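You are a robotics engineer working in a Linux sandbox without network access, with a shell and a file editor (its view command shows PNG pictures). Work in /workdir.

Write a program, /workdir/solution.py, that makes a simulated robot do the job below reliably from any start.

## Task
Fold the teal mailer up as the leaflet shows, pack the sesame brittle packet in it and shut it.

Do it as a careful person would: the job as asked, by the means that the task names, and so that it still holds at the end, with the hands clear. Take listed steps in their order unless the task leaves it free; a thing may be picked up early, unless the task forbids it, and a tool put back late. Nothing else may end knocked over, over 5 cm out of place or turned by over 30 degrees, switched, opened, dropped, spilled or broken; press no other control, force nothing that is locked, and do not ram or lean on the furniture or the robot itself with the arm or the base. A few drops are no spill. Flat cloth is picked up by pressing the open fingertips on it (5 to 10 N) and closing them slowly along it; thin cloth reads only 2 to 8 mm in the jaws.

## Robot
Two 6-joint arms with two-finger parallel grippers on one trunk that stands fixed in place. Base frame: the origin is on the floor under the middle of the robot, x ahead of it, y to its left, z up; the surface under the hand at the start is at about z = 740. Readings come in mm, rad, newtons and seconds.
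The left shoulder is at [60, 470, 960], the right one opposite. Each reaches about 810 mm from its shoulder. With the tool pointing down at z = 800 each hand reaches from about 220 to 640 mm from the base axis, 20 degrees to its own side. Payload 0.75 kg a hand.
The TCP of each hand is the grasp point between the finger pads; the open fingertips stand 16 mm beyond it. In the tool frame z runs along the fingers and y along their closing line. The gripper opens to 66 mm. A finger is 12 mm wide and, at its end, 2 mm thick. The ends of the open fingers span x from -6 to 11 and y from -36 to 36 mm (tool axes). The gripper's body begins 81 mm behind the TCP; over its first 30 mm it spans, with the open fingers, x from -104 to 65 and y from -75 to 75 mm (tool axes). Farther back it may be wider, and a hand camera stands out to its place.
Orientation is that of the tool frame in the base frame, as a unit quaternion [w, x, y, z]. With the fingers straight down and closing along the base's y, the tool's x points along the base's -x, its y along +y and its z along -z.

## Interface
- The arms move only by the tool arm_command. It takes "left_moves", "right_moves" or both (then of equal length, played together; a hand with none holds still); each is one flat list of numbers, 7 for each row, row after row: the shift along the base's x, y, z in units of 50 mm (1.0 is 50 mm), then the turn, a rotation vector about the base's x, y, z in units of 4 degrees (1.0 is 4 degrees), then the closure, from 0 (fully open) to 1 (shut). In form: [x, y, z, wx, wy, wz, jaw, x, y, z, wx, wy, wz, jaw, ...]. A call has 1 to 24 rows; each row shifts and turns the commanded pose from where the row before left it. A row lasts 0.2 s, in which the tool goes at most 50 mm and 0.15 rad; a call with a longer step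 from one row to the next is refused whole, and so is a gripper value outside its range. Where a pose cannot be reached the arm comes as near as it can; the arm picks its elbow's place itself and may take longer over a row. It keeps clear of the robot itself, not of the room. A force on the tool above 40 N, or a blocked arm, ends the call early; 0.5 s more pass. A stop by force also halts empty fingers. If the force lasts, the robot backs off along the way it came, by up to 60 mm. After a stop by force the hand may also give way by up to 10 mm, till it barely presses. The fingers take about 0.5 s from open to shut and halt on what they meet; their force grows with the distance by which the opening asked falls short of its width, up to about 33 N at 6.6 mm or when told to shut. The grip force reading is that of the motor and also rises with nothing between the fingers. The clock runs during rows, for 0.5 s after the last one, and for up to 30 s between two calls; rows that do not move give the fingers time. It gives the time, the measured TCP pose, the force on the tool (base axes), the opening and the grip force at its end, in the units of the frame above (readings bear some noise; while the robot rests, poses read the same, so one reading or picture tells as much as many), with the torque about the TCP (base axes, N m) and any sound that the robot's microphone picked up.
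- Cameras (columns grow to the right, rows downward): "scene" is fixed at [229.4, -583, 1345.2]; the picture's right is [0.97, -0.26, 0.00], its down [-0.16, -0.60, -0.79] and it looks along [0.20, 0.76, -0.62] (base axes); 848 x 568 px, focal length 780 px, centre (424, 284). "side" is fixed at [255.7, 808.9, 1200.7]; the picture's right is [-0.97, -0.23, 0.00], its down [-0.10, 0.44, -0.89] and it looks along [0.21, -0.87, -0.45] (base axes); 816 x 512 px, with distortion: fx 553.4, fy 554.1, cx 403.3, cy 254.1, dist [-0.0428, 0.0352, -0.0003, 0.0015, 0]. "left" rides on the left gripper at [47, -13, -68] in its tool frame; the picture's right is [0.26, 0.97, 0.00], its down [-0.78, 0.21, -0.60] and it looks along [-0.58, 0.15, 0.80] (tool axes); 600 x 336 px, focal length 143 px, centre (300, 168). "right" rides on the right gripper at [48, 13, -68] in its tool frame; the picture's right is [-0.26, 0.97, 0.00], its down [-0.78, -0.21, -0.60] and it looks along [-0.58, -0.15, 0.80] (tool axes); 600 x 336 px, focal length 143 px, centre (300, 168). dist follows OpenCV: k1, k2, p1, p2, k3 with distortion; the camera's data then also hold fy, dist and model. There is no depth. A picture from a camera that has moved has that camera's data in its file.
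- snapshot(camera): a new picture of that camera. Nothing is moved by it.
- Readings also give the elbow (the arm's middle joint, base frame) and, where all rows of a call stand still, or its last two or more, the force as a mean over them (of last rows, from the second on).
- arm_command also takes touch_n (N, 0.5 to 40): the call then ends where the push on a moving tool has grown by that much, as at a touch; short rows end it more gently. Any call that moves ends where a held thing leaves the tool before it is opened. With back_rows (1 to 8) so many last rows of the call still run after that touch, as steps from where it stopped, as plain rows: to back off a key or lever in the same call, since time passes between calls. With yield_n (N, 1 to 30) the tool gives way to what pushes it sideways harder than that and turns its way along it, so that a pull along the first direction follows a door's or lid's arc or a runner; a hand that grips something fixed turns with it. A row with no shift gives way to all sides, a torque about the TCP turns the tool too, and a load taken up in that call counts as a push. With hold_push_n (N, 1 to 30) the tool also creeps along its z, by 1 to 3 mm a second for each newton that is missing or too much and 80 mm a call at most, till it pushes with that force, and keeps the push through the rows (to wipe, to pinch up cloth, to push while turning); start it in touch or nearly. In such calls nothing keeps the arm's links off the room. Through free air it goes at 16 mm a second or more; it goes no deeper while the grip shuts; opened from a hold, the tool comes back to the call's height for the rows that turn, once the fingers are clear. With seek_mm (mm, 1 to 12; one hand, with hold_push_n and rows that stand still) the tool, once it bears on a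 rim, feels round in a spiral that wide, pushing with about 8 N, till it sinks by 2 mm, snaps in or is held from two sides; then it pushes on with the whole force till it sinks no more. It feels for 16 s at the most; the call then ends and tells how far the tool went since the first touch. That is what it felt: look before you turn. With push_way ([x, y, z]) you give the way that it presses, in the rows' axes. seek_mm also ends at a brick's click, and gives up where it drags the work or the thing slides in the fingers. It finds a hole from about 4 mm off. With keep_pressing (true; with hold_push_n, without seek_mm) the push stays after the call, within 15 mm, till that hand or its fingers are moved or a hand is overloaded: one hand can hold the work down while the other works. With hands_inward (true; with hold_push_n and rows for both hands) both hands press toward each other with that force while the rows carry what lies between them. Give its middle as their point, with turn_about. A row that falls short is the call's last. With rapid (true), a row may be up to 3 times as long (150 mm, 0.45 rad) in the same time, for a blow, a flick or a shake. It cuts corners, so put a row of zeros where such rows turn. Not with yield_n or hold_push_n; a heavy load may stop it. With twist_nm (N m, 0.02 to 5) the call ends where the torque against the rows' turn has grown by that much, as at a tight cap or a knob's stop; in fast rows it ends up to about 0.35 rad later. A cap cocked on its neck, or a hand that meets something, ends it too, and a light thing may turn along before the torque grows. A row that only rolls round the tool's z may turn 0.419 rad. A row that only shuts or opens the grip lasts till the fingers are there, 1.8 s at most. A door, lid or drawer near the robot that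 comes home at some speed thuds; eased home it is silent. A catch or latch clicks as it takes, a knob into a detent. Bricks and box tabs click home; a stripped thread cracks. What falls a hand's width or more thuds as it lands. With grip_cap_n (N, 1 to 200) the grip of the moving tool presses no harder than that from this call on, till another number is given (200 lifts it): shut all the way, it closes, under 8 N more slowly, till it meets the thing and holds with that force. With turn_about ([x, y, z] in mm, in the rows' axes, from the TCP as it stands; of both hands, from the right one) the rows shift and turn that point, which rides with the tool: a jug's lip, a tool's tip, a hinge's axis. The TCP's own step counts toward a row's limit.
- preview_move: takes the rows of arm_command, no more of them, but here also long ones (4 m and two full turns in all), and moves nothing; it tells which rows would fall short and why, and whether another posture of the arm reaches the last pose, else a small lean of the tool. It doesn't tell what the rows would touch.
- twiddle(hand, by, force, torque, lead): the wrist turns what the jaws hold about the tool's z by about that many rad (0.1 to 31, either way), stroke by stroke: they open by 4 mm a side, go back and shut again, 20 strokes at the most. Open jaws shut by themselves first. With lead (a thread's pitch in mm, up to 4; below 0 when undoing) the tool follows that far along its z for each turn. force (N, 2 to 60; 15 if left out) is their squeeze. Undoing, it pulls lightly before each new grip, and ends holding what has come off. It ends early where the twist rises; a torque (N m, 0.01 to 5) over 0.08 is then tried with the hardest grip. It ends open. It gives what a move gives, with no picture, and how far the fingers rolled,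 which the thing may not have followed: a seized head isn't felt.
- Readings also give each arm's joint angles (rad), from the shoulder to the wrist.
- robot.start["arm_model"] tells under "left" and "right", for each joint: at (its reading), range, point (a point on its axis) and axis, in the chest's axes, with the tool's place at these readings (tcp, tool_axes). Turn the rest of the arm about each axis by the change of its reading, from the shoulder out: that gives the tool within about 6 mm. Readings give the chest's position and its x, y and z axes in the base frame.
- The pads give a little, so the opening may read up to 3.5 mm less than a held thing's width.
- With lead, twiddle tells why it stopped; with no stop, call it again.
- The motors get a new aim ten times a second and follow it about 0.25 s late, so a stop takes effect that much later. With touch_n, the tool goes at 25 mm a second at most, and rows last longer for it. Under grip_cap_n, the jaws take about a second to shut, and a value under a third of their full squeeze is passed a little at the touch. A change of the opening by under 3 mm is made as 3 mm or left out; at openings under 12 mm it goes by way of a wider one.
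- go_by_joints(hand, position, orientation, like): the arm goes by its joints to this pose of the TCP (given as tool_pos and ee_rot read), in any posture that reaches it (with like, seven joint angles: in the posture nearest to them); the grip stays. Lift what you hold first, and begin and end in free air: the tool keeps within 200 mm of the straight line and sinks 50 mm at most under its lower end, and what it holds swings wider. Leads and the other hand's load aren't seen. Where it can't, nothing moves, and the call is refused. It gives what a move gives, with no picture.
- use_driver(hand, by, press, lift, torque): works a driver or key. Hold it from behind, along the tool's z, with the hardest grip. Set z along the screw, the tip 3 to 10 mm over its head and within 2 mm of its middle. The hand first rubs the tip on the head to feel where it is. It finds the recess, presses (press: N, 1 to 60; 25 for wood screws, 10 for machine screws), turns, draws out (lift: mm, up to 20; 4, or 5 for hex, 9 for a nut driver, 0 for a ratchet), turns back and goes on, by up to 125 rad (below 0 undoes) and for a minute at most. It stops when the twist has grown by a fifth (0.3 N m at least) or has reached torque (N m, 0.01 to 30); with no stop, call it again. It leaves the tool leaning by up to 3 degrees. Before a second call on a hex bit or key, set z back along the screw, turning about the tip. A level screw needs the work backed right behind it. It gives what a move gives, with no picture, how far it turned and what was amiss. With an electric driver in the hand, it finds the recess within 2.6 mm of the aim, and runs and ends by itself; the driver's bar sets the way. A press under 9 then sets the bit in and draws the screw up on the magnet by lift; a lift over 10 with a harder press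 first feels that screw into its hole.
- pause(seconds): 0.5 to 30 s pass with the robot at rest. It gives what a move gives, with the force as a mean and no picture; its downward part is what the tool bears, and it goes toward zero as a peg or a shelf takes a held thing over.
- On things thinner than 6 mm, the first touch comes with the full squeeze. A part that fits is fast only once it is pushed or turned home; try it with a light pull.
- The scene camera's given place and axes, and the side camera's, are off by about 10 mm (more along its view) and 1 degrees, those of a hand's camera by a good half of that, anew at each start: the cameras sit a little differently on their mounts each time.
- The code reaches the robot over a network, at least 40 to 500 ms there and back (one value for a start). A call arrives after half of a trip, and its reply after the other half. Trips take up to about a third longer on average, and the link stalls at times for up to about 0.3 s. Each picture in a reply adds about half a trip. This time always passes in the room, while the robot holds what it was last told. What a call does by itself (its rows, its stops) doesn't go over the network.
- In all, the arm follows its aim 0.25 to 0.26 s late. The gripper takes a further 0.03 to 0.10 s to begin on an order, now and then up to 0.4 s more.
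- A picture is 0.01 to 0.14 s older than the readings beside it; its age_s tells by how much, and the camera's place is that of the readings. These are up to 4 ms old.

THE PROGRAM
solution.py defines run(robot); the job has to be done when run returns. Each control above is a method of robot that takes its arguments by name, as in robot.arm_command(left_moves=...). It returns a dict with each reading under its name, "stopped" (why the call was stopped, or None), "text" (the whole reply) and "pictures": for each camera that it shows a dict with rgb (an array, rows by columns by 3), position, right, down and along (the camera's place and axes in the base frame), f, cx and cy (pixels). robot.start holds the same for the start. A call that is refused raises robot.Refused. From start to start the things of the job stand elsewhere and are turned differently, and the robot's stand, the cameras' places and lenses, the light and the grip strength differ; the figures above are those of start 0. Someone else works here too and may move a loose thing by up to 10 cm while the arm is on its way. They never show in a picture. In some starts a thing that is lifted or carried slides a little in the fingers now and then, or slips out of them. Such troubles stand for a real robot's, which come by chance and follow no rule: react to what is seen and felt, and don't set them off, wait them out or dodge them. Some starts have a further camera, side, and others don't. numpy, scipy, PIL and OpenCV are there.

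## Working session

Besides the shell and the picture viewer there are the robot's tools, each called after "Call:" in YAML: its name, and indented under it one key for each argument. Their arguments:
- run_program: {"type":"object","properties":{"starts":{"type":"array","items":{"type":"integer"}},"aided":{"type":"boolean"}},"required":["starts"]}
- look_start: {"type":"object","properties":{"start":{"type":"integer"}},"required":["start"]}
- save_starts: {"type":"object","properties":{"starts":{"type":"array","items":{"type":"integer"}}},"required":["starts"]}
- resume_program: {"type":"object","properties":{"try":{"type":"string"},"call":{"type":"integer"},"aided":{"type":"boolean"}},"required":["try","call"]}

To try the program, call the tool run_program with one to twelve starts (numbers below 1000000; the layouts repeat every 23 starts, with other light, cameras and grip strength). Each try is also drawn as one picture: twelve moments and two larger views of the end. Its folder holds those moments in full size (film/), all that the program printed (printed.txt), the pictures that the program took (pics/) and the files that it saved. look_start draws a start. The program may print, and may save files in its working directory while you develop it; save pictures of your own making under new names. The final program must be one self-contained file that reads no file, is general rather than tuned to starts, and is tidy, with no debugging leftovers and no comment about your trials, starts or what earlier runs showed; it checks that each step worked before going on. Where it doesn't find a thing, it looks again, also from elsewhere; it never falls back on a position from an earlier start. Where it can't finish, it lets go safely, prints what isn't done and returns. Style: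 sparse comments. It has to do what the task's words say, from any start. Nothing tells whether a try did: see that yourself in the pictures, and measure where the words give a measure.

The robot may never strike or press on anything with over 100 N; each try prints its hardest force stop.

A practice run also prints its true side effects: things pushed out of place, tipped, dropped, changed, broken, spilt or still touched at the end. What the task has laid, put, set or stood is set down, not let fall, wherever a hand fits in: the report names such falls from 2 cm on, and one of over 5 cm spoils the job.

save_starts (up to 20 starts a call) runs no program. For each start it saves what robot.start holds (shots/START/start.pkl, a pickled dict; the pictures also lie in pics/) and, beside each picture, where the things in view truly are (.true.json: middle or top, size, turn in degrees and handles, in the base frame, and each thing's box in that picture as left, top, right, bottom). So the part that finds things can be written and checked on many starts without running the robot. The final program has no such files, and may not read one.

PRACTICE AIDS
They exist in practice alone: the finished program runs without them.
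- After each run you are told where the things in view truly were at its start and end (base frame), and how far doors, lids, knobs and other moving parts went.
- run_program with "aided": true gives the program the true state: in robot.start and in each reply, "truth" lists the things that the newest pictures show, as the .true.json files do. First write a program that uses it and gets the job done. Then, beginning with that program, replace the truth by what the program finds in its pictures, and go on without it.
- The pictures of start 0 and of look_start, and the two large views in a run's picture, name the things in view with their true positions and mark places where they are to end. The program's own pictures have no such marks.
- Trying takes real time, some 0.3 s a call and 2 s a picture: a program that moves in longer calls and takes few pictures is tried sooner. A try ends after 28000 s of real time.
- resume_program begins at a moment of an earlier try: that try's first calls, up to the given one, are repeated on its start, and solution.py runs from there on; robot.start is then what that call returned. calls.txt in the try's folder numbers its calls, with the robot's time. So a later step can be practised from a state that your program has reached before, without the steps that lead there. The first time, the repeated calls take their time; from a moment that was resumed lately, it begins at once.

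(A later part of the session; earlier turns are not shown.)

```bash
cd /workdir && ls && wc -l *.py && cat core.py
```

```text
__pycache__
core.py
dev.py
dp.py
dry.py
hull.py
kin.py
lg
ortho.py
pics
runs
scan.py
shots
solution.py
start0
steps.py
tmp
tools.py
vis.py
xlib.py
  281 core.py
   65 dev.py
   68 dp.py
   68 dry.py
   24 hull.py
   28 kin.py
   17 ortho.py
   37 scan.py
    8 solution.py
  341 steps.py
   18 tools.py
  121 vis.py
  155 xlib.py
 1231 total
import re

import numpy as np
from scipy.spatial.transform import Rotation

TABLE = 740.0
HANDS = ("left", "right")
DOWN = np.array([0.0, 0.0, -1.0])
TIP = np.array([5.5, 0.0, 16.0])
JAW = np.array([0.0, 33.0, 0.0])


class Trouble(Exception):
    """A step did not go as meant; the caller may look again and repeat it."""


def unit(v):
    v = np.asarray(v, float)
    return v / np.linalg.norm(v)


def turn(rotvec):
    return Rotation.from_rotvec(rotvec).as_matrix()


def rotvec(R):
    return Rotation.from_matrix(R).as_rotvec()


def about_z(degrees):
    return turn([0, 0, np.radians(degrees)])


def cos_sin(degrees):
    return np.cos(np.radians(degrees)), np.sin(np.radians(degrees))


def wrap(degrees):
    return (degrees + 180) % 360 - 180


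def tool_axes(lean_x, lean_y, camera):
    """Fingers down, the hand leaning by these degrees, its camera side toward that azimuth."""
    z = -unit([np.tan(np.radians(lean_x)), np.tan(np.radians(lean_y)), 1])
    x = np.array([*cos_sin(camera), 0])
    x = unit(x - z * (x @ z))
    return np.stack([x, np.cross(z, x), z], 1)


class Arm:
    """Kinematics of one arm, in the six joints that move."""

    MOVING = [0, 1, 3, 4, 5, 6]

    def __init__(self, start, name):
        model, chest = start["arm_model"][name], np.array([0, 0, 960.0])
        self.q0 = np.array(model["at"])[self.MOVING]
        self.range = np.array(model["range"])[self.MOVING]
        self.range[1, 1] -= 0.12
        self.points = np.array(model["point"])[self.MOVING] + chest
        self.axes = np.array([unit(model["axis"][j]) for j in self.MOVING])
        self.cross = [np.cross(np.eye(3), a) for a in self.axes]
        self.p0 = np.array(model["tcp"]) + chest
        self.R0 = Rotation.from_matrix(np.array(model["tool_axes"]).T).as_matrix()

    def chain(self, q):
        R, t, axes, points = np.eye(3), np.zeros(3), [], []
        for axis, point, K, d in zip(self.axes, self.points, self.cross, q - self.q0):
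            axes.append(R @ axis)
            points.append(R @ point + t)
            r = np.eye(3) + np.sin(d) * K + (1 - np.cos(d)) * K @ K
            t, R = t + R @ (point - r @ point), R @ r
        return R @ self.p0 + t, R @ self.R0, np.array(axes), np.array(points)

    def pose(self, q):
        return self.chain(q)[:2]

    def solve(self, p, R, q):
        for _ in range(60):
            p1, R1, axes, points = self.chain(q)
            miss = np.r_[p - p1, 200 * rotvec(R @ R1.T)]
            if np.abs(miss).max() < 0.02:
                break
            J = np.vstack([np.cross(axes, p1 - points).T, 200 * axes.T])
            step = np.linalg.solve(J.T @ J + 4 * np.eye(6), J.T @ miss)
            q = np.clip(q + step * min(1, 0.3 / np.abs(step).max()), *self.range.T)
        return q, np.linalg.norm(miss)

    def posture(self, p, R):
        """Joints for a pose with the wrist unflipped, or None."""
        heading = np.arctan2(*(p - self.points[0])[1::-1]) - np.arctan2(*(self.p0 - self.points[0])[1::-1])
        for roll in (0, 2, -2):
            seed = np.array([self.q0[0] + heading * self.axes[0, 2], 0.6, 1.2, 0, 1.3, roll])
            q, miss = self.solve(p, R, seed)
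            if miss < 1 and abs(q[3]) < 2 and q[4] > 0.15:
                return q
        return None


class Hand:
    """Turns wanted joint angles into rows that make up for the soft joints' sag and friction."""

    STIFFNESS = np.array([220, 235, 260, 75, 100, 30.0])

    def __init__(self, start, name):
        self.name, self.arm = name, Arm(start, name)
        self.read(start)
        self.q = self.measured.copy()
        self.sent = (self.p, self.R)
        self.sense, self.bias, self.push = np.zeros(6), np.zeros(6), np.zeros(3)
        self.tip, self.jaw = TIP, 0.0

    def read(self, reply):
        w, x, y, z = reply[self.name + "_ee_rot"]
        self.p = np.array(reply[self.name + "_tool_pos"], float)
        self.R = Rotation.from_quat([x, y, z, w]).as_matrix()
        self.force = np.array(reply[self.name + "_wrist_force"], float)
        self.torque = np.array(reply[self.name + "_torque"], float)
        self.opening = reply[self.name + "_opening"]
        self.measured = self.arm.solve(self.p, self.R, np.array(reply[self.name + "_joint angles"])[Arm.MOVING])[0]

    def at(self):
        return self.p + self.R @ self.tip

    def aim(self):
        p, R = self.arm.pose(self.q)
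        return p + R @ self.tip, R

    def command(self, q):
        p, R, axes, points = self.arm.chain(q)
        reach = np.hypot(*(points[4] - points[1])[:2])
        sag = np.array([0, -0.055 * reach, -5.5, 2, 0, 1.5])
        friction = np.array([2.8, 9 + 0.024 * reach, 7.3, 3.5, 4.7, 3.5])
        load = np.cross(axes, p + R @ self.tip - points) @ self.push / self.STIFFNESS
        return self.arm.pose(q + self.bias + (sag + friction * self.sense + load) / 1000)

    def row(self, q, jaw, push):
        self.q, self.jaw, self.push = q, jaw, push
        (p0, R0), (p, R) = self.sent, self.command(q)
        self.sent = (p, R)
        return np.r_[(p - p0) / 50, rotvec(R @ R0.T) / np.radians(4), jaw]

    def levers(self, q):
        p, R, axes, points = self.arm.chain(q)
        return np.cross(axes, p + R @ self.tip - points)

    def give(self, force):
        """How far the fingertip yields to a force."""
        J = self.levers(self.q)
        return J.T @ (J @ force / self.STIFFNESS) / 1000

    def strained(self):
        """Where the motors aim the hand, reckoned from the load that they report."""
        p, R, axes, points = self.arm.chain(self.measured)
        load = np.cross(axes, p - points) @ self.force / 1000 + axes @ self.torque
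        return self.arm.pose(self.measured - load / self.STIFFNESS)[0]

    def line(self, way, step):
        """Joint path through waypoints (tip, axes, jaw, push); what is None or left out stays."""
        now, q, path = [*self.aim(), self.jaw, self.push], self.q, []
        for point in way:
            new = [old if v is None else np.asarray(v, float) for v, old in zip([*point, *[None] * 4], now)]
            shift, spin = new[0] - now[0], rotvec(new[1] @ now[1].T)
            n = int(max((np.linalg.norm(shift) + 20 * np.linalg.norm(spin)) / step, np.linalg.norm(spin) / 0.1)) + 1
            for k in np.arange(1, n + 1) / n:
                R = turn(spin * k) @ now[1]
                q, miss = self.arm.solve(now[0] + shift * k - R @ self.tip, R, q)
                if miss > 1:
                    raise Trouble(f"the {self.name} arm cannot reach {np.round(new[0])}")
                path.append((q, float(now[2] + (new[2] - now[2]) * k), now[3] + (new[3] - now[3]) * k))
            now = new
        return path

    def swing(self, tip, R, jaw):
        """Joint path straight to a pose, for travel through free air."""
        goal = self.arm.posture(tip - R @ self.tip, R)
        if goal is None:
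            raise Trouble(f"the {self.name} arm cannot reach {np.round(tip)}")
        n = int(np.max(np.abs(goal - self.q) / [0.07, 0.07, 0.08, 0.12, 0.12, 0.13])) + 2
        return [(self.q + (goal - self.q) * k / n, jaw, np.zeros(3)) for k in range(1, n + 1)]


class Rig:
    """Both hands and the calls that move them."""

    carrying, clicks = False, 0

    def __init__(self, robot):
        self.robot = robot
        self.left, self.right = self.hands = [Hand(robot.start, name) for name in HANDS]

    def take(self, reply):
        for hand in self.hands:
            hand.read(reply)
        self.clicks += sum(line.count("click") for line in reply["text"].split("\n") if line.startswith("heard"))
        return reply

    def play(self, paths, learn=False, **options):
        """Send the hands along joint paths together; with learn, their lag at the end corrects later moves."""
        n = max(len(path) for path in paths.values())
        paths = {hand: path + [path[-1]] * (n - len(path)) for hand, path in paths.items()}
        rows, settled = {}, {}
        for hand, path in paths.items():
            path = [(hand.q, hand.jaw, hand.push)] + path
            steps = np.diff([q for q, _, _ in path], axis=0)
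            rows[hand], run = [], np.zeros(6)
            for point, step in zip(path, [steps[0], *steps]):
                sense = np.where(np.abs(step) > 3e-4, np.sign(step), hand.sense)
                run = np.where(sense == hand.sense, run, 0) + np.abs(step)
                hand.sense = sense
                rows[hand].append(hand.row(*point))
            settled[hand] = run > 0.008
        size = np.max([np.maximum(np.linalg.norm(r[:, :3], axis=1), np.linalg.norm(r[:, 3:6], axis=1) / 2.14)
                       for r in map(np.array, rows.values())], axis=0)
        cuts = (size * 1.01).astype(int) + 1
        for hand in rows:
            rows[hand] = np.array(rows[hand])
            rows[hand][:, :6] /= cuts[:, None]
            rows[hand] = np.repeat(rows[hand], cuts, axis=0)
        for first in range(0, cuts.sum(), 24):
            moves = {hand.name + "_moves": r[first:first + 24].ravel().tolist() for hand, r in rows.items()}
            reply = self.take(self.robot.arm_command(**moves, **options))
            why = reply["stopped"] or ("an arm fell short" if "out of reach" in reply["text"] else None)
            if why:
                row = re.search(r"row (\d+)", why)
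                done = min(max(np.searchsorted(np.cumsum(cuts), first + int(row[1]) if row else first) - 1, 0), n - 1)
                rest = {hand: [(hand.q, hand.jaw, hand.push)] for hand in self.hands}
                for hand in self.hands:
                    hand.sent = (hand.p, hand.R)
                    if hand in paths:
                        hand.q, hand.jaw = paths[hand][done][:2]
                        rest[hand] = paths[hand][min(done + 1, n - 1):]
                if "held thing" in why and not self.carrying:
                    return self.play(rest, learn, **options)
                for hand in self.hands:
                    hand.q, hand.push = hand.measured.copy(), np.zeros(3)
                raise Trouble(why)
        if learn:
            for hand in paths:
                hand.bias = np.clip(hand.bias + 0.8 * np.where(settled[hand], hand.q - hand.measured, 0), -0.02, 0.02)
        return reply

    def move(self, hand, *way, step=20, **options):
        return self.play({hand: hand.line(way, step)}, **options)

    def bear(self, hand, point, force):
        """Push with a force on something that the fingertip rests against at a point."""
        q = hand.line([(point,)], 1000)[-1][0]
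        hand.q, hand.sense = q, np.sign(hand.levers(q) @ force)
        self.play({hand: [(q, hand.jaw, (hand.push + force) / 2), (q, hand.jaw, force)]})

    def press(self, hand, force):
        """Bear down till the fingertip rests on something, and keep that push."""
        spot, free = hand.aim()[0], -hand.give(DOWN * force)[2]
        for _ in range(8):
            before = hand.at()
            self.bear(hand, (*spot[:2], before[2]), DOWN * force)
            sunk = before[2] - hand.at()[2]
            if sunk < 0.6 * free:
                spot = hand.at()
            if sunk < 0.6 + 0.1 * free:
                return
        raise Trouble(f"the {hand.name} hand found nothing to press on")

    def skim(self, hand, *way, rows=0):
        """Move along a way while the robot keeps the fingertip lightly on the table."""
        before = hand.sent[0] - hand.strained()
        self.move(hand, *way, *[()] * rows, step=3, hold_push_n=3, push_way=DOWN.tolist())
        crept = (hand.strained() + before - hand.sent[0]) * [0, 0, 1]
        hand.sent = (hand.sent[0] + crept, hand.sent[1])
        hand.q = hand.line([((*hand.aim()[0][:2], hand.at()[2]),)], 1000)[-1][0]
        hand.push = hand.push * [1, 1, 0] + DOWN * 3

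    def anchor(self, hand, rise=12):
        """Rise a little by an absolute move, after which the commanded pose is known exactly."""
        hand.q = hand.arm.solve(hand.p - DOWN * rise, hand.R, hand.measured)[0]
        hand.sense, hand.push = np.sign(hand.q - hand.measured), np.zeros(3)
        p, R = hand.sent = hand.command(hand.q)
        x, y, z, w = Rotation.from_matrix(R).as_quat().tolist()
        self.take(self.robot.go_by_joints(hand=hand.name, position=p.tolist(), orientation=[w, x, y, z],
                                          like=np.insert(hand.q, 2, 0).tolist()))
```

```bash
cd /workdir && cat steps.py
```

```text
from core import *


class Hinge:
    """A crease, seen from the place on it where a finger works: points by angle and radius."""

    def __init__(self, point, out, up=(0, 0, 1), camera=0, aside=(0, 0)):
        self.point, self.out, self.up, self.aside = (np.array(v, float) for v in (point, out, up, aside))
        self.camera = camera

    def along(self, angle):
        c, s = cos_sin(angle)
        return c * self.out + s * self.up

    def at(self, angle, radius):
        return self.point + radius * self.along(angle)

    def lean(self, lean):
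        """A number leans the hand outward from the hinge; a tuple gives its axes in full."""
        return (*self.out[:2] * lean + self.aside, self.camera) if np.isscalar(lean) else lean

    def force(self, angle, inward, around):
        return -inward * self.along(angle) + around * self.along(angle + 90)


class Job(Rig):
    HOME = {"left": (330, 270, 990), "right": (330, -230, 990)}

    def __init__(self, robot):
        super().__init__(robot)
        self.pose, self.angle = None, {}

    def way(self, vector):
        return about_z(self.pose[2]) @ np.asarray(vector, float)

    def place(self, point):
        return np.array([*self.pose[:2], TABLE]) + self.way(point)

    def local(self, hand):
        return about_z(-self.pose[2]) @ (hand.at() - self.place((0, 0, 0)))

    def axes(self, lean_u, lean_v, camera):
        return self.way(tool_axes(lean_u, lean_v, camera))

    def go(self, hand, *way, **options):
        """Move through waypoints (tip, axes, jaw, push) given in the mailer's frame."""
        def world(point=None, axes=None, jaw=None, push=None):
            return (None if point is None else self.place(point), None if axes is None else self.axes(*axes),
                    jaw, None if push is None else self.way(push))
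        return self.move(hand, *[world(*w) for w in way], **options)

    def enter(self, hand, point, axes, jaw, tip, height=130, via=(0, 0), clear=14):
        """Travel to a place high over a point and come down to just above it."""
        hand.tip, point = tip, np.array(point, float)
        high = np.array([point[0] + via[0], point[1] + via[1], height])
        low = np.array([high[0], high[1], point[2] + clear + 25])
        self.play({hand: hand.swing(self.place(high), self.axes(*axes), jaw)})
        self.go(hand, (low,), (point + [0, 0, clear],), step=25, learn=True)
        self.check(hand)

    def leave(self, hand, height=130, via=(0, 0)):
        here = self.local(hand)
        self.go(hand, (here + [0, 0, 4], None, None, (0, 0, 0)), (here + [*via, 25],),
                ((here[0] + via[0], here[1] + via[1], height),), step=30, learn=True)

    def home(self, *hands):
        for hand in hands:
            hand.tip = TIP
        self.play({h: h.swing(np.array(self.HOME[h.name]), tool_axes(0, 0, 180), 0) for h in hands}, learn=True)

    def hold(self, hand, point, axes, force=15, **entry):
        self.enter(hand, (*point, 3), axes, 1, TIP, **entry)
        self.go(hand, ((*point, 6),), step=6)
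        self.press(hand, force)
        self.note("hold", hand)

    def arc(self, hand, hinge, *stations, step=15, **options):
        """Carry the fingertip round a hinge through stations (angle, radius, lean, force inward, force around)."""
        rows = [np.r_[a, r, hinge.lean(lean), inward, around] for a, r, lean, inward, around in stations]
        rows = rows[:1] + [a + (b - a) * k for a, b in zip(rows, rows[1:])
                           for k in np.linspace(0, 1, int(abs(b[0] - a[0]) / 10) + 2)[1:]]
        return self.go(hand, *[(hinge.at(a, r), lean, None, hinge.force(a, inward, around))
                               for a, r, *lean, inward, around in rows], step=step, **options)

    def find_edge(self, hand, hinge, length, lean, inward, opening=66):
        """Land the open hand's outer finger outside a panel and slide it against the edge; gives its radius."""
        side = np.sign(tool_axes(0, 0, hinge.camera)[:, 1] @ hinge.out)
        outside = hinge.at(0, length + 11)
        self.enter(hand, outside, hinge.lean(lean), 1 - opening / 66, TIP + side * JAW * opening / 66)
        self.go(hand, (outside + [0, 0, 5],), step=6)
        self.skim(hand, rows=10)
        hinge.point[2] = self.local(hand)[2]
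        self.note("landed", hand)
        self.skim(hand, (self.place(hinge.at(0, length - 5)), None, None, self.way(hinge.force(0, 3, -3))), rows=3)
        self.note("edge", hand)
        r = (self.local(hand) - hinge.point) @ hinge.out
        hinge.point[:2] = (self.local(hand) - r * hinge.out)[:2]
        self.bear(hand, hand.at(), self.way(hinge.force(0, inward, -2.5)))
        return r

    def peel(self, hand, hinge, length, angle, inward=11, around=2):
        """Raise a flat panel's edge by friction till its crease gives."""
        r = self.find_edge(hand, hinge, length, 20, inward)
        self.arc(hand, hinge, (4, r, 20, inward, 0.6), (14, r, 20, inward, around), (angle, r, 20, inward, around), step=12)
        self.note("peel", hand)
        self.arc(hand, hinge, (angle * 0.7, r, 20, inward / 2, 0), (angle * 0.45, r, 20, 0, 0),
                 (angle * 0.25, r + 4, 20, 0, 0), (angle * 0.25, r + 18, 20, 0, 0), step=12)
        self.note("peeled", hand)
        return r

    def slip_under(self, hand, hinge, edge, lean, overlap=7):
        self.go(hand, (hinge.at(0, edge + 14) + [0, 0, 8], hinge.lean(lean)), (hinge.at(0, edge + 10) + [0, 0, 2.5],),
                step=8)
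        self.go(hand, (hinge.at(0, edge - overlap) + [0, 0, 2.5],), step=5)
        self.note("under", hand)

    def crease_front(self):
        """Lift the blank by its lid, with the front wall held down, so that lid and front wall stay a little raised."""
        left, right = self.hands
        self.hold(right, (0, -66), (22, -28, 200), 13)
        lid = Hinge((-5, 107, 0), (0, 1, 0), camera=180, aside=(-10, 0))
        r = self.peel(left, lid, 153.3, 38) + 161
        front = Hinge(lid.point - [0, 161, 0], (0, 1, 0), camera=180, aside=(-10, 0))
        self.slip_under(left, front, r, 28)
        self.arc(left, front, (5, r - 14, 28, 0, 1.2), (40, r - 24, 28, 0, 1.2), (75, r - 36, 28, 0, 1.2), step=20)
        self.note("swept", left)
        self.arc(left, front, (70, r - 30, 28, 0, 0), (45, r - 18, 28, 0, 0), step=20)
        self.leave(right, height=110, via=(0, -20))
        self.arc(left, front, (40, r - 18, 28, 0, 0), (5, r - 16, 28, 0, 0), (4, r + 22, 28, 0, 0), step=20)
        self.leave(left, height=100)
        self.go(right, ((60, -140, 120),))

    def raise_front(self):
        left, right = self.hands
        self.hold(left, (-10, -12), (-30, 35, -130), 15, height=80)
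        hinge = Hinge((35, -54, 0), (0, -1, 0), camera=180, aside=(22, 0))
        r = self.find_edge(right, hinge, 46, 24, 4, opening=33)
        self.arc(right, hinge, (10, r, 24, 5, 3), (30, min(r + 3, 45), 24, 5, 7), (55, 41, 24, 1, 8), (90, 42, 24, 0, 8),
                 (115, 44, 24, 2, 8), (133, 42, 24, 3, 9))
        self.robot.pause(seconds=10)
        self.note("front over", right)
        self.arc(right, hinge, (128, 42, 24, 0, 0), (75, 45, 24, 0, 0), (65, 80, 24, 0, 0))
        self.leave(left, height=80, via=(-15, 25))
        self.go(right, ((120, -90, 110),))

    def hold_flap(self):
        self.hold(self.right, (133, -30), (31, -36, -140), 13, height=80, via=(15, -15))

    def raise_back(self):
        left, right = self.hands
        self.hold_flap()
        hinge, r = Hinge((-15, 54, 0), (0, 1, 0), camera=180, aside=(-10, 0)), 203
        self.enter(left, hinge.at(0, r + 14), hinge.lean(32), 0, TIP + JAW * np.sign(tool_axes(0, 0, 180)[1, 1]))
        self.slip_under(left, hinge, r, 32)
        self.arc(left, hinge, (10, r - 10, 32, 0, 1.8), (60, r - 14, 32, 0, 1.8), (140, r - 16, 32, 0, 1.8), step=20)
        self.note("back 140", left)
        self.arc(left, hinge, (130, r - 16, 32, 0, 0), (66, r - 14, 32, 0, 0), (58, r + 22, 32, 0, 0), (48, r + 22, 32, 0, 0), step=20)
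        self.note("back free", left)

    def overfold_back(self):
        left, right = self.hands
        hinge, left.tip = Hinge((-15, 54, 0), (0, 1, 0), camera=180, aside=(-10, 0)), TIP
        self.go(left, (hinge.at(46, 215), hinge.lean(44), 1), (hinge.at(50, 178),))
        self.arc(left, hinge, (60, 178, 44, 0, 0), (90, 175, 44, 0, 1.5), (120, 150, 44, 0, 2))
        self.note("back 120", left)
        self.arc(left, hinge, (126, 130, 44, 1, 2.5), (134, 90, 44, 2, 4), (138, 62, 44, 3, 7), (141, 43, 44, 4, 10), step=8)
        self.note("back 141", left)
        self.arc(left, hinge, (145, 43, 44, 5, 15), (149, 43, 44, 7, 16), step=8)
        self.note("back 149", left)
        self.leave(right, height=110, via=(25, -20))
        self.note("alone", left)
        lid = Hinge((35, 8, 28 - 22), (0, -1, 0), camera=180, aside=(15, 0))
        self.enter(right, lid.at(19, 178), lid.lean(8), 1, TIP, height=140)
        self.arc(right, lid, (19, 178, 8, 0, 0), (24, 156, 8, 2, 2), (50, 152, 8, 1, 2.3), (88, 150, 8, 0, 2.3))
        self.note("lid back", right)
        self.robot.pause(seconds=5)
        self.arc(right, lid, (80, 150, 8, 0, 0), (45, 160, 8, 0, 0), (45, 195, 8, 0, 0))
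        self.go(right, ((150, -90, 120),))
        self.note("lid free", left)
        self.hold_flap()
        self.arc(left, hinge, (140, 45, 44, 0, 0), (120, 75, 44, 0, 0), (100, 130, 44, 0, 0), (80, 180, 44, 0, 0), (55, 195, 44, 0, 0), (55, 250, 44, 0, 0), step=10)
        self.note("back rest", left)
        self.leave(right, height=110, via=(25, -20))

    def wall(self, name, height):
        """Where the front or back wall stands at a height, along the box's width."""
        return (54 + height / np.tan(np.radians(self.angle[name]))) * (1 if name == "back" else -1)

    def side_of(self, hand):
        return 1 if hand is self.right else -1

    def clamp(self, hand, force=10):
        """Pinch the front wall and press the box down by it."""
        s = self.side_of(hand)
        point = np.array([35 * s, self.wall("front", 37), 37])
        self.enter(hand, point, (28 * s, 0, -90 - 90 * s), 0.4, TIP, height=120, clear=30, via=(0, -4))
        self.go(hand, (point,), (None, None, 1), (), (), step=8)
        self.bear(hand, hand.at(), DOWN * force)
        self.note("clamped", hand)

    def unclamp(self, hand):
        here = self.local(hand)
        self.go(hand, (None, None, None, (0, 0, 0)), (None, None, 0.5), (), (here + [0, 0, 40],),
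                (here + [30 * self.side_of(hand), -20, 90],), learn=True)

    def fold_ear(self, hand, name):
        s, back = self.side_of(hand), name == "back"
        hinge = Hinge((82.4 * s, self.wall(name, 30), 24), (s, 0, 0), (0, -1 if back else 1, 0))
        if back:
            way = [(-52, 54, 48, -10, 20), (-30, 42, 48, -10, 25), (0, 42, 40, -8, 35), (30, 42, 30, -10, 45),
                   (65, 42, 20, -10, 55), (100, 40, 18, -12, 62), (125, 40, 12, -20, 70), (144, 38, 12, -22, 70)]
        else:
            way = [(-35, 42, 18, -5, 82), (45, 40, 18, -5, 82), (120, 38, 18, -5, 82), (135, 38, 15, -2, 82)]
        way = [(a, r, (s * u, v, -90 - camera * s), 0, 2.5 * (a > 0)) for a, r, u, v, camera in way]
        self.enter(hand, hinge.at(*way[0][:2]), way[0][2], 1, TIP, height=110, via=(25 * s, 0))
        self.arc(hand, hinge, *way, step=12)
        self.robot.pause(seconds=4)
        self.note("ear over", hand)
        lean = way[-2][2]
        self.go(hand, *[(hinge.at(a, r) + [0, 0, z], lean, None, (0, 0, 0))
                        for a, r, z in ((128, 40, 0), (105, 44, 3), (88, 50, 14), (85, 54, 40))], step=12)
        self.go(hand, ((130 * s, -20, 110),))
        self.note("ear free", hand)

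    def seat_ear(self, hand):
        """Press the back ear down onto the bottom, which draws the back wall upright."""
        s = self.side_of(hand)
        point = np.array([82 * s, 18, 38])
        self.enter(hand, point, (8 * s, -20, -90), 0.4, TIP, height=120, clear=32, via=(0, -15))
        self.go(hand, (point,), (None, None, 1), (), (), step=8)
        self.go(hand, (point - [0, 8, 5], None, None, (0, -5, -5)), step=3)
        self.note("seated", hand)
        self.go(hand, (self.local(hand), None, None, (0, 0, 0)), (None, None, 0.5), (), (point + [0, -12, 45],), ((140 * s, -10, 110),))

    def raise_side(self, hand):
        s = self.side_of(hand)
        foot = Hinge((85.9 * s, -8, 0), (s, 0, 0), camera=-90, aside=(0, 2))
        top = Hinge((82.5 * s, -8, 54), (s, 0, 0), camera=-90, aside=(0, -10))
        r = self.find_edge(hand, foot, 116, 20, 11, opening=40)
        bend = Hinge(foot.at(0, 54), foot.out, camera=foot.camera, aside=foot.aside)
        r -= 54
        self.arc(hand, bend, (5, r, 20, 11, 0.6), (18, r, 20, 11, 1.5), (30, r, 20, 10, 2.5), (50, r - 1, 20, 6, 4),
                 (68, r - 2, 20, 4, 5), step=6)
        self.note("side 68", hand)
        self.arc(hand, bend, (62, r - 2, 20, 3, 2), (40, r + 1, 20, 0, 0), (25, r + 18, 20, 0, 0), step=8)
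        self.note("side released", hand)
        self.slip_under(hand, foot, r + 48, 28, 10)
        self.arc(hand, foot, (10, 94, 28, 1, 2), (24, 85, 28, 1, 3), (45, 82, 20, 1, 2.5), step=10)
        self.note("side 45", hand)
        self.arc(hand, foot, (85, 88, 15, 0, 2.5))
        self.note("side 85", hand)
        self.arc(hand, top, (100, 40, 15, 0, 4), (150, 40, 15, 0, 5.5))
        self.note("top 150", hand)
        self.arc(hand, top, (135, 40, 15, 0, 0), (90, 42, 15, 0, 0), (30, 48, 15, 0, 0), (10, 70, 15, 0, 0))
        self.note("side free", hand)
        self.go(hand, (top.at(10, 70) + [0, 0, 60],))

    def lock_side(self, hand):
        """Roll the inner wall over with one finger while the other holds the outer wall to the ears, and pinch."""
        s = self.side_of(hand)
        top = Hinge((82 * s, -6, 54), (s, 0, 0), camera=-90, aside=(0, -15))
        hand.tip, way = TIP, []
        for angle, radius, lean, around, outer in ((15, 75, 15, 0, None), (50, 45, 15, 2, None), (90, 38, 15, 3, None), (130, 36, 17, 4, None),
                                                   (163, 35, 20, 5, None), (166, 42, 20, 5, 85), (200, 40, 14, 6, 85),
                                                   (220, 42, 9, 5, 86), (240, 43, 4, 2, 86), (250, 42, 2, 0, 86)):
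            inner, (c, sin) = top.at(angle, radius), cos_sin(lean)
            opening = (outer - s * inner[0]) / c if outer else 64
            way.append((inner + opening / 2 * np.array([s * c, 0, -sin]), top.lean(lean), 1 - opening / 66,
                        top.force(angle, 0, around) - top.out * (4 if outer else 0)))
        self.go(hand, (way[0][0] + [0, 0, 55], *way[0][1:]), way[0])
        self.go(hand, *way[1:5], step=12)
        self.note("roll 163", hand)
        self.go(hand, way[5], (), step=5)
        self.note("roll 166", hand)
        self.go(hand, *way[6:8], step=5)
        self.note("roll 220", hand)
        self.go(hand, *way[8:], step=4)
        self.note("roll 255", hand)
        self.go(hand, *[(((86 - max(opening, 8) / 2) * s, -6, z), None, 1 - opening / 66, (-2 * s, 0, 0))
                        for opening, z in ((20, 18), (15, 21), (10, 25), (0, 29))], (), step=3)
        self.note(f"pinched {hand.opening}", hand)
        self.bear(hand, hand.at(), DOWN * 10)
        self.go(hand, (), (), grip_cap_n=11)
        self.note(f"capped {hand.opening}", hand)
        self.go(hand, (self.local(hand) - [0, 0, 8], None, None, DOWN * 18), step=3)
        self.note(f"wiped {hand.opening}", hand)
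        self.go(hand, (self.local(hand) - [0, 0, 8], None, None, DOWN * 18), step=3)
        self.note(f"wiped {hand.opening}", hand)
        self.go(hand, (self.local(hand), None, 0.8, (0, 0, 0)), (None, None, 0.6), (), ((90 * s, -20, 100),), grip_cap_n=200)
        self.note("side done", hand)

    def shift_packet(self, hand, start, goal, lean=12):
        """Carry the packet between two poses (x, y, yaw); the hand leans toward the end that the yaw points to."""
        def grip(pose, height):
            return np.array([*pose[:2], TABLE + height]), about_z(pose[2]) @ tool_axes(lean, 0, 0)
        hand.tip = TIP
        self.play({hand: hand.swing(*grip(start, 110), 0)})
        self.move(hand, grip(start, 45), learn=True)
        self.move(hand, grip(start, 9), step=8)
        self.move(hand, (None, None, 1), *[()] * 6, grip_cap_n=14)
        self.note(f"packet {hand.opening}", hand)
        self.move(hand, grip(start, 110), grip(goal, 110), grip(goal, 40), grip(goal, 14))
        self.press(hand, 4)
        self.note("packet down", hand)
        self.move(hand, (None, None, 0.1, (0, 0, 0)), (), (), grip(goal, 120), grip_cap_n=200)

    def carry(self, goal):
        """Take the box by its front wall and slide it to a pose."""
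        hand, axes = self.right, (20, 0, 180)
        point = np.array([15, self.wall("front", 35), 35])
        self.enter(hand, point, axes, 0.4, TIP, height=120, clear=30)
        self.go(hand, (point,), (None, None, 1), (), (), step=8)
        start, way = self.pose, []
        change = np.array([*(goal[:2] - start[:2]), wrap(goal[2] - start[2])])
        for k in np.linspace(0, 1, 5):
            self.pose = start + k * change
            way.append((self.place(point + [0, 0, 2]), self.axes(*axes)))
        self.move(hand, *way, step=12)
        self.note("carried", hand)
        self.unclamp(hand)

    def drag(self, spots, goal):
        """Slide the flat blank to a pose under two fingertips."""
        for hand, (point, axes) in spots.items():
            self.enter(hand, (*point, 3), axes, 1, TIP, height=70)
            self.go(hand, ((*point, 7),), step=6)
        for hand in spots:
            self.press(hand, 7)
        change = np.array([*(goal[:2] - self.pose[:2]), wrap(goal[2] - self.pose[2])])
        n = int(np.linalg.norm(change[:2]) / 9 + abs(change[2]) / 4) + 3
        poses = self.pose + change * np.linspace(0, 1, n)[:, None]
        ways = {}
        for hand in spots:
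            track = np.array([[*p[:2], TABLE] + about_z(p[2]) @ self.local(hand) for p in poses])
            pulls = [3.5 * unit(d) + DOWN * 7 for d in np.diff(track, axis=0)]
            ways[hand] = [(track[0], None, None, pulls[0])] + [(p, None, None, f) for p, f in zip(track[1:], pulls)]
        self.play({hand: hand.line(way, 50) for hand, way in ways.items()})
        self.pose = poses[-1]
        self.note("dragged", hand)
        self.play({h: h.line([(h.at(), None, None, DOWN * 4), (h.at() - DOWN * 8, None, None, (0, 0, 0)), (h.at() - DOWN * 50,)], 12)
                   for h in spots})
```

```bash
cd /workdir && cat dev.py && cat solution.py && cat dry.py && cat lg
```

```text
import sys,os,pickle; sys.path.insert(0,'/workdir')
from steps import *
np.set_printoptions(precision=1,suppress=True,linewidth=200)
AB={'front wall':'F','back wall':'B','lid':'lid','tuck flap':'T'}
for w,k in (('left','-'),('right','+')):
    AB.update({f'{w} front ear':'fe'+k,f'{w} back ear':'be'+k,f'{w} outer wall':'o'+k,f'{w} wall top':'t'+k,f'{w} inner wall':'i'+k,f'{w} lid wing':'w'+k})
LONG={'F':'front','B':'back','T':'tuck',**{a+k:b+k for k in '-+' for a,b in dict(fe='fear',be='bear',o='outer',t='top',i='inner',w='wing').items()}}
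class Spy:
    def __init__(s,r,d): s.r=r; s.d=d; s.start=r.start; s.Refused=r.Refused
    def __getattr__(s,k):
        def f(*a,**kw):
            r=getattr(s.r,k)(*a,**kw); s.d.calls+=1; s.d.upd(r)
            ex=[l for l in r.get('text','').split('\n') if l and not l.startswith(('left_','right_','time','chest','left joints','right joints'))]
            if ex and k!='snapshot': s.d.P('  >',s.d.calls,ex)
            return r
        return f
class Dev(Job):
    only=None
    def __init__(s,robot,resume=None):
        s.fake=type(robot).__name__=='Fake'; log=open('log.txt','w')
        if resume:
            s.__dict__.update(pickle.load(open(f'/workdir/tmp/ck/{resume}.pkl','rb')))
            if s.fake: robot.restore(s)
        else:
            s.calls=0; s.truth={}; s.upd(robot.start); Job.__init__(s,robot); s.sync()
        s.log=log; s.robot=Spy(robot,s)
        if s.fake: robot.job=s
    def upd(s,r):
        for t in r.get('truth',[]): s.truth[t['name'].replace('teal mailer ','')]=t
    def P(s,*a): print(*a,file=s.log,flush=True)
    def true_pose(s): m=s.truth['teal mailer']; return np.array([*m['centre'][:2],m['yaw']],float)
    def sync(s,expect=None,**ang):
        if s.fake and s.pose is not None:
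            if expect is not None: s.pose=np.array(expect,float)
            s.angle={**getattr(s,'angle',{}),**ang}
        else: s.pose=s.true_pose(); s.angle={LONG.get(k,k):v for k,v in s.angles().items()}
    def angles(s): return {AB[k]:v['now'] for k,v in s.truth.items() if k in AB and 'now' in v}
    def note(s,tag,hand=None,only=None):
        t=s.truth['teal mailer'].get('tilt')
        s.P(s.calls,tag,' '.join(f'{k}={v:.0f}' for k,v in sorted(s.angles().items()) if abs(v)>1.4 and (not s.only or k in s.only)),'@',*s.true_pose().astype(int),*(['tilt',t] if t else []),*([s.local(hand),'F',s.net(hand),'max',*[int(np.linalg.norm(h.force)) for h in s.hands]] if hand else []))
    def press(s,hand,force):
        if s.fake: s.move(hand,(hand.aim()[0]-[0,0,3],))
        else: Job.press(s,hand,force)
    def skim(s,hand,*way,rows=0):
        if s.fake: s.move(hand,*way,(hand.aim()[0]-[0,0,5],) if not way else ())
        else: Job.skim(s,hand,*way,rows=rows)
    def take(s,reply):
        Job.take(s,reply)
        if not s.fake:
            with open('strain.txt','a') as f:
                for h in s.hands: print(s.calls,int(h.name=='right'),*np.r_[h.sent[0]-h.p,h.strained()-h.p,h.force,h.bias*1000,(h.q-h.measured)*1000].round(2),file=f)
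        return reply
    def check(s,hand): s.record(hand.name); s.sync()
    def record(s,*cams):
        for c in cams:
            p=s.snap(c)
            if not s.fake:
                pickle.dump(dict(cam=c,pic={k:v for k,v in dict(p).items()},pose=s.true_pose(),angle={LONG.get(k,k):v for k,v in s.angles().items()},belief=(s.pose,s.angle),packet=s.truth.get('sesame brittle packet'),
                    hands={h.name:dict(p=h.p,R=h.R,q=h.measured,opening=h.opening,tip=h.tip) for h in s.hands},stage=[f.name for f in __import__('traceback').extract_stack() if 'steps' in f.filename]),open(f'rec{s.calls:03d}.pkl','wb'))
    def net(s,h): return (about_z(-s.pose[2])@h.force).round().astype(int)
    def snap(s,c):
        r=s.robot.snapshot(camera=c); return r['pictures'][c]
    def ck(s,name):
        s.P('CK',name,s.calls,os.getcwd())
        if not s.fake: pickle.dump({k:v for k,v in s.__dict__.items() if k not in('robot','log','fake')},open(f'/workdir/tmp/ck/{name}.pkl','wb'))
import sys; sys.path.insert(0,'/workdir')
from dev import *
def run(robot):
    j=Dev(robot,'i'); L,R=j.hands; j.only=['i-','t-','o-','B']
    j.lock_side(L); j.unclamp(R); j.record('scene'); j.sync(); j.ck('j'); assert j.fake or j.angle['outer-']>80
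    j.only=['i+','t+','o+','B','F']
    j.clamp(L); j.raise_side(R); j.record('scene'); j.sync(); j.ck('k')
    j.lock_side(R); j.unclamp(L); j.record('scene'); j.sync(); j.only=None; j.ck('l')
import traceback,sys,os,pickle,json,runpy,numpy as np
sys.path.insert(0,'/workdir')
from xlib import *
class Fake:
    class Refused(Exception): pass
    def __init__(s,n):
        s.start=pickle.load(open(f'/workdir/shots/{n}/start.pkl','rb')); T={}
        for c in ['scene','side','left','right']:
            for t in json.load(open(f'/workdir/shots/{n}/pics/000_{c}.true.json'))['things']: T[t['name']]=t
        s.start['truth']=list(T.values()); s.A={h:Arm(s.start,h) for h in H}
        s.p={h:np.array(s.start[h+'_tool_pos']) for h in H}; s.R={h:quat(s.start[h+'_ee_rot']) for h in H}
        s.qc={h:s.A[h].q0.copy() for h in H}; s.q={h:s.A[h].q0.copy() for h in H}; s.n=0; s.j={h:0 for h in H}
    def restore(s,x):
        for a in x.hands:
            h=a.name; s.p[h],s.R[h]=a.sent; s.qc[h]=a.q.copy(); s.q[h]=a.measured.copy(); s.j[h]=a.jaw
        s.start['truth']=list(x.truth.values()); s.n=x.calls
    def lag(s,h):
        P=s.A[h].fk(s.q[h],True)[3]; r=np.hypot(*(P[4]-P[1])[:2]); b=np.array([0,-.055*r,-5.5,2,0,1.5])/1000; d=np.array([2.8,9+.024*r,7.3,3.5,4.7,3.5])/1000
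        return np.clip(s.q[h],s.qc[h]-b-d,s.qc[h]-b+d)
    def check(s):
        from hull import clash
        for k,v in clash(s.A,s.q,s.j).items():
            if v<s.worst.get(k,8): s.worst[k]=v
        import scan,hull
        j=s.job; key=(tuple(j.pose),tuple(j.angle.items()))
        if getattr(s,'key',None)!=key: s.key=key; s.M=scan.mailer(j.pose,j.angle,[n for n in scan.GR if n not in('lid','tuck','wing-','wing+')])
        for h in s.moving:
            q=np.degrees(s.q[h]); m={'q5':(abs(q[4]),19),'j6':(175-abs(q[5]),14),'q1':(70-q[1],15)}
            if j.angle.get('back',0)>40:
                P=hull.cloud(s.A[h],s.q[h],s.j[h])[0]; P=P[np.linalg.norm(P-s.A[h].fk(s.q[h])[0],axis=1)>45]; m['lid']=(s.M.query(P,distance_upper_bound=20)[0].min(),10)
            for k,(v,lim) in m.items():
                if v<s.worst.get(h+' '+k,lim): s.worst[h+' '+k]=v
    def state(s):
        r=dict(s.start); s.n+=1; r['text']=''; r['stopped']=None
        for h in H:
            p,R=s.A[h].fk(s.q[h]); o=33*(1-s.j[h]); low=min((p+R@[x,y,16])[2] for x in (0,11) for y in (-o,o))
            p[2]+=max(0,740-low); q=Rot.from_matrix(R).as_quat()
            r[h+'_tool_pos']=list(p); r[h+'_ee_rot']=[q[3],*q[:3]]; r[h+'_joint angles']=list(np.insert(s.q[h],2,0)); r[h+'_opening']=2*o
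        return r
    def arm_command(s,**k):
        s.worst={}; s.moving=[h for h in H if h+'_moves' in k]; n=len(k.get('left_moves') or k['right_moves'])//7; assert n<=24
        for i in range(n):
            for h in H:
                if h+'_moves' not in k: continue
                w=np.reshape(k[h+'_moves'],(-1,7))[i]
                assert np.linalg.norm(w[:3])<=1 and np.linalg.norm(w[3:6])*D(4)<=.15 and 0<=w[6]<=1
                s.p[h]=s.p[h]+w[:3]*50; s.R[h]=rv(w[3:6]*D(4))@s.R[h]; s.j[h]=w[6]
                s.qc[h],e=s.A[h].ik(s.p[h],s.R[h],s.qc[h])
                if e>1 or abs(s.qc[h][4])<.12: s.worst[h+' ik/sing']=s.qc[h][4]
                s.q[h]=s.lag(h)
            s.check()
        if s.worst: s.say([f'{f.name}:{f.lineno}' for f in traceback.extract_stack() if 'steps' in f.filename or 'solution' in f.filename][:2],s.worst)
        return s.state()
    said={}
    def say(s,where,w):
        d=s.said.setdefault(' '.join(where),{})
        for k,v in w.items(): d[k]=min(d.get(k,99),round(float(v)))
    def snapshot(s,camera): s.n+=1; return {'pictures':s.start['pictures'],'truth':s.start['truth']}
    def go_by_joints(s,hand,position,orientation,like):
        s.p[hand]=np.array(position); s.R[hand]=quat(orientation); s.qc[hand]=s.q[hand]=np.array(like)[J6]; return s.state()
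    def pause(s,seconds): return s.state()
    def preview_move(s,**k): return {"text":""}
if __name__=='__main__':
    os.makedirs('/workdir/tmp/dry',exist_ok=True); os.chdir('/workdir/tmp/dry')
    f=Fake(int(sys.argv[1])); 
    try: runpy.run_path('/workdir/solution.py')['run'](f); print('dry ok',f.n)
    except Exception as e: print('FAIL',repr(e),[f'{x.name}:{x.lineno}' for x in traceback.extract_tb(e.__traceback__)][3:])
    for k,v in f.said.items(): print(k,str(v).replace("'",""))
#!/bin/bash
R=$(ls -d /workdir/runs/* | tail -1); cut -c1-${1:-230} $R/log.txt
```

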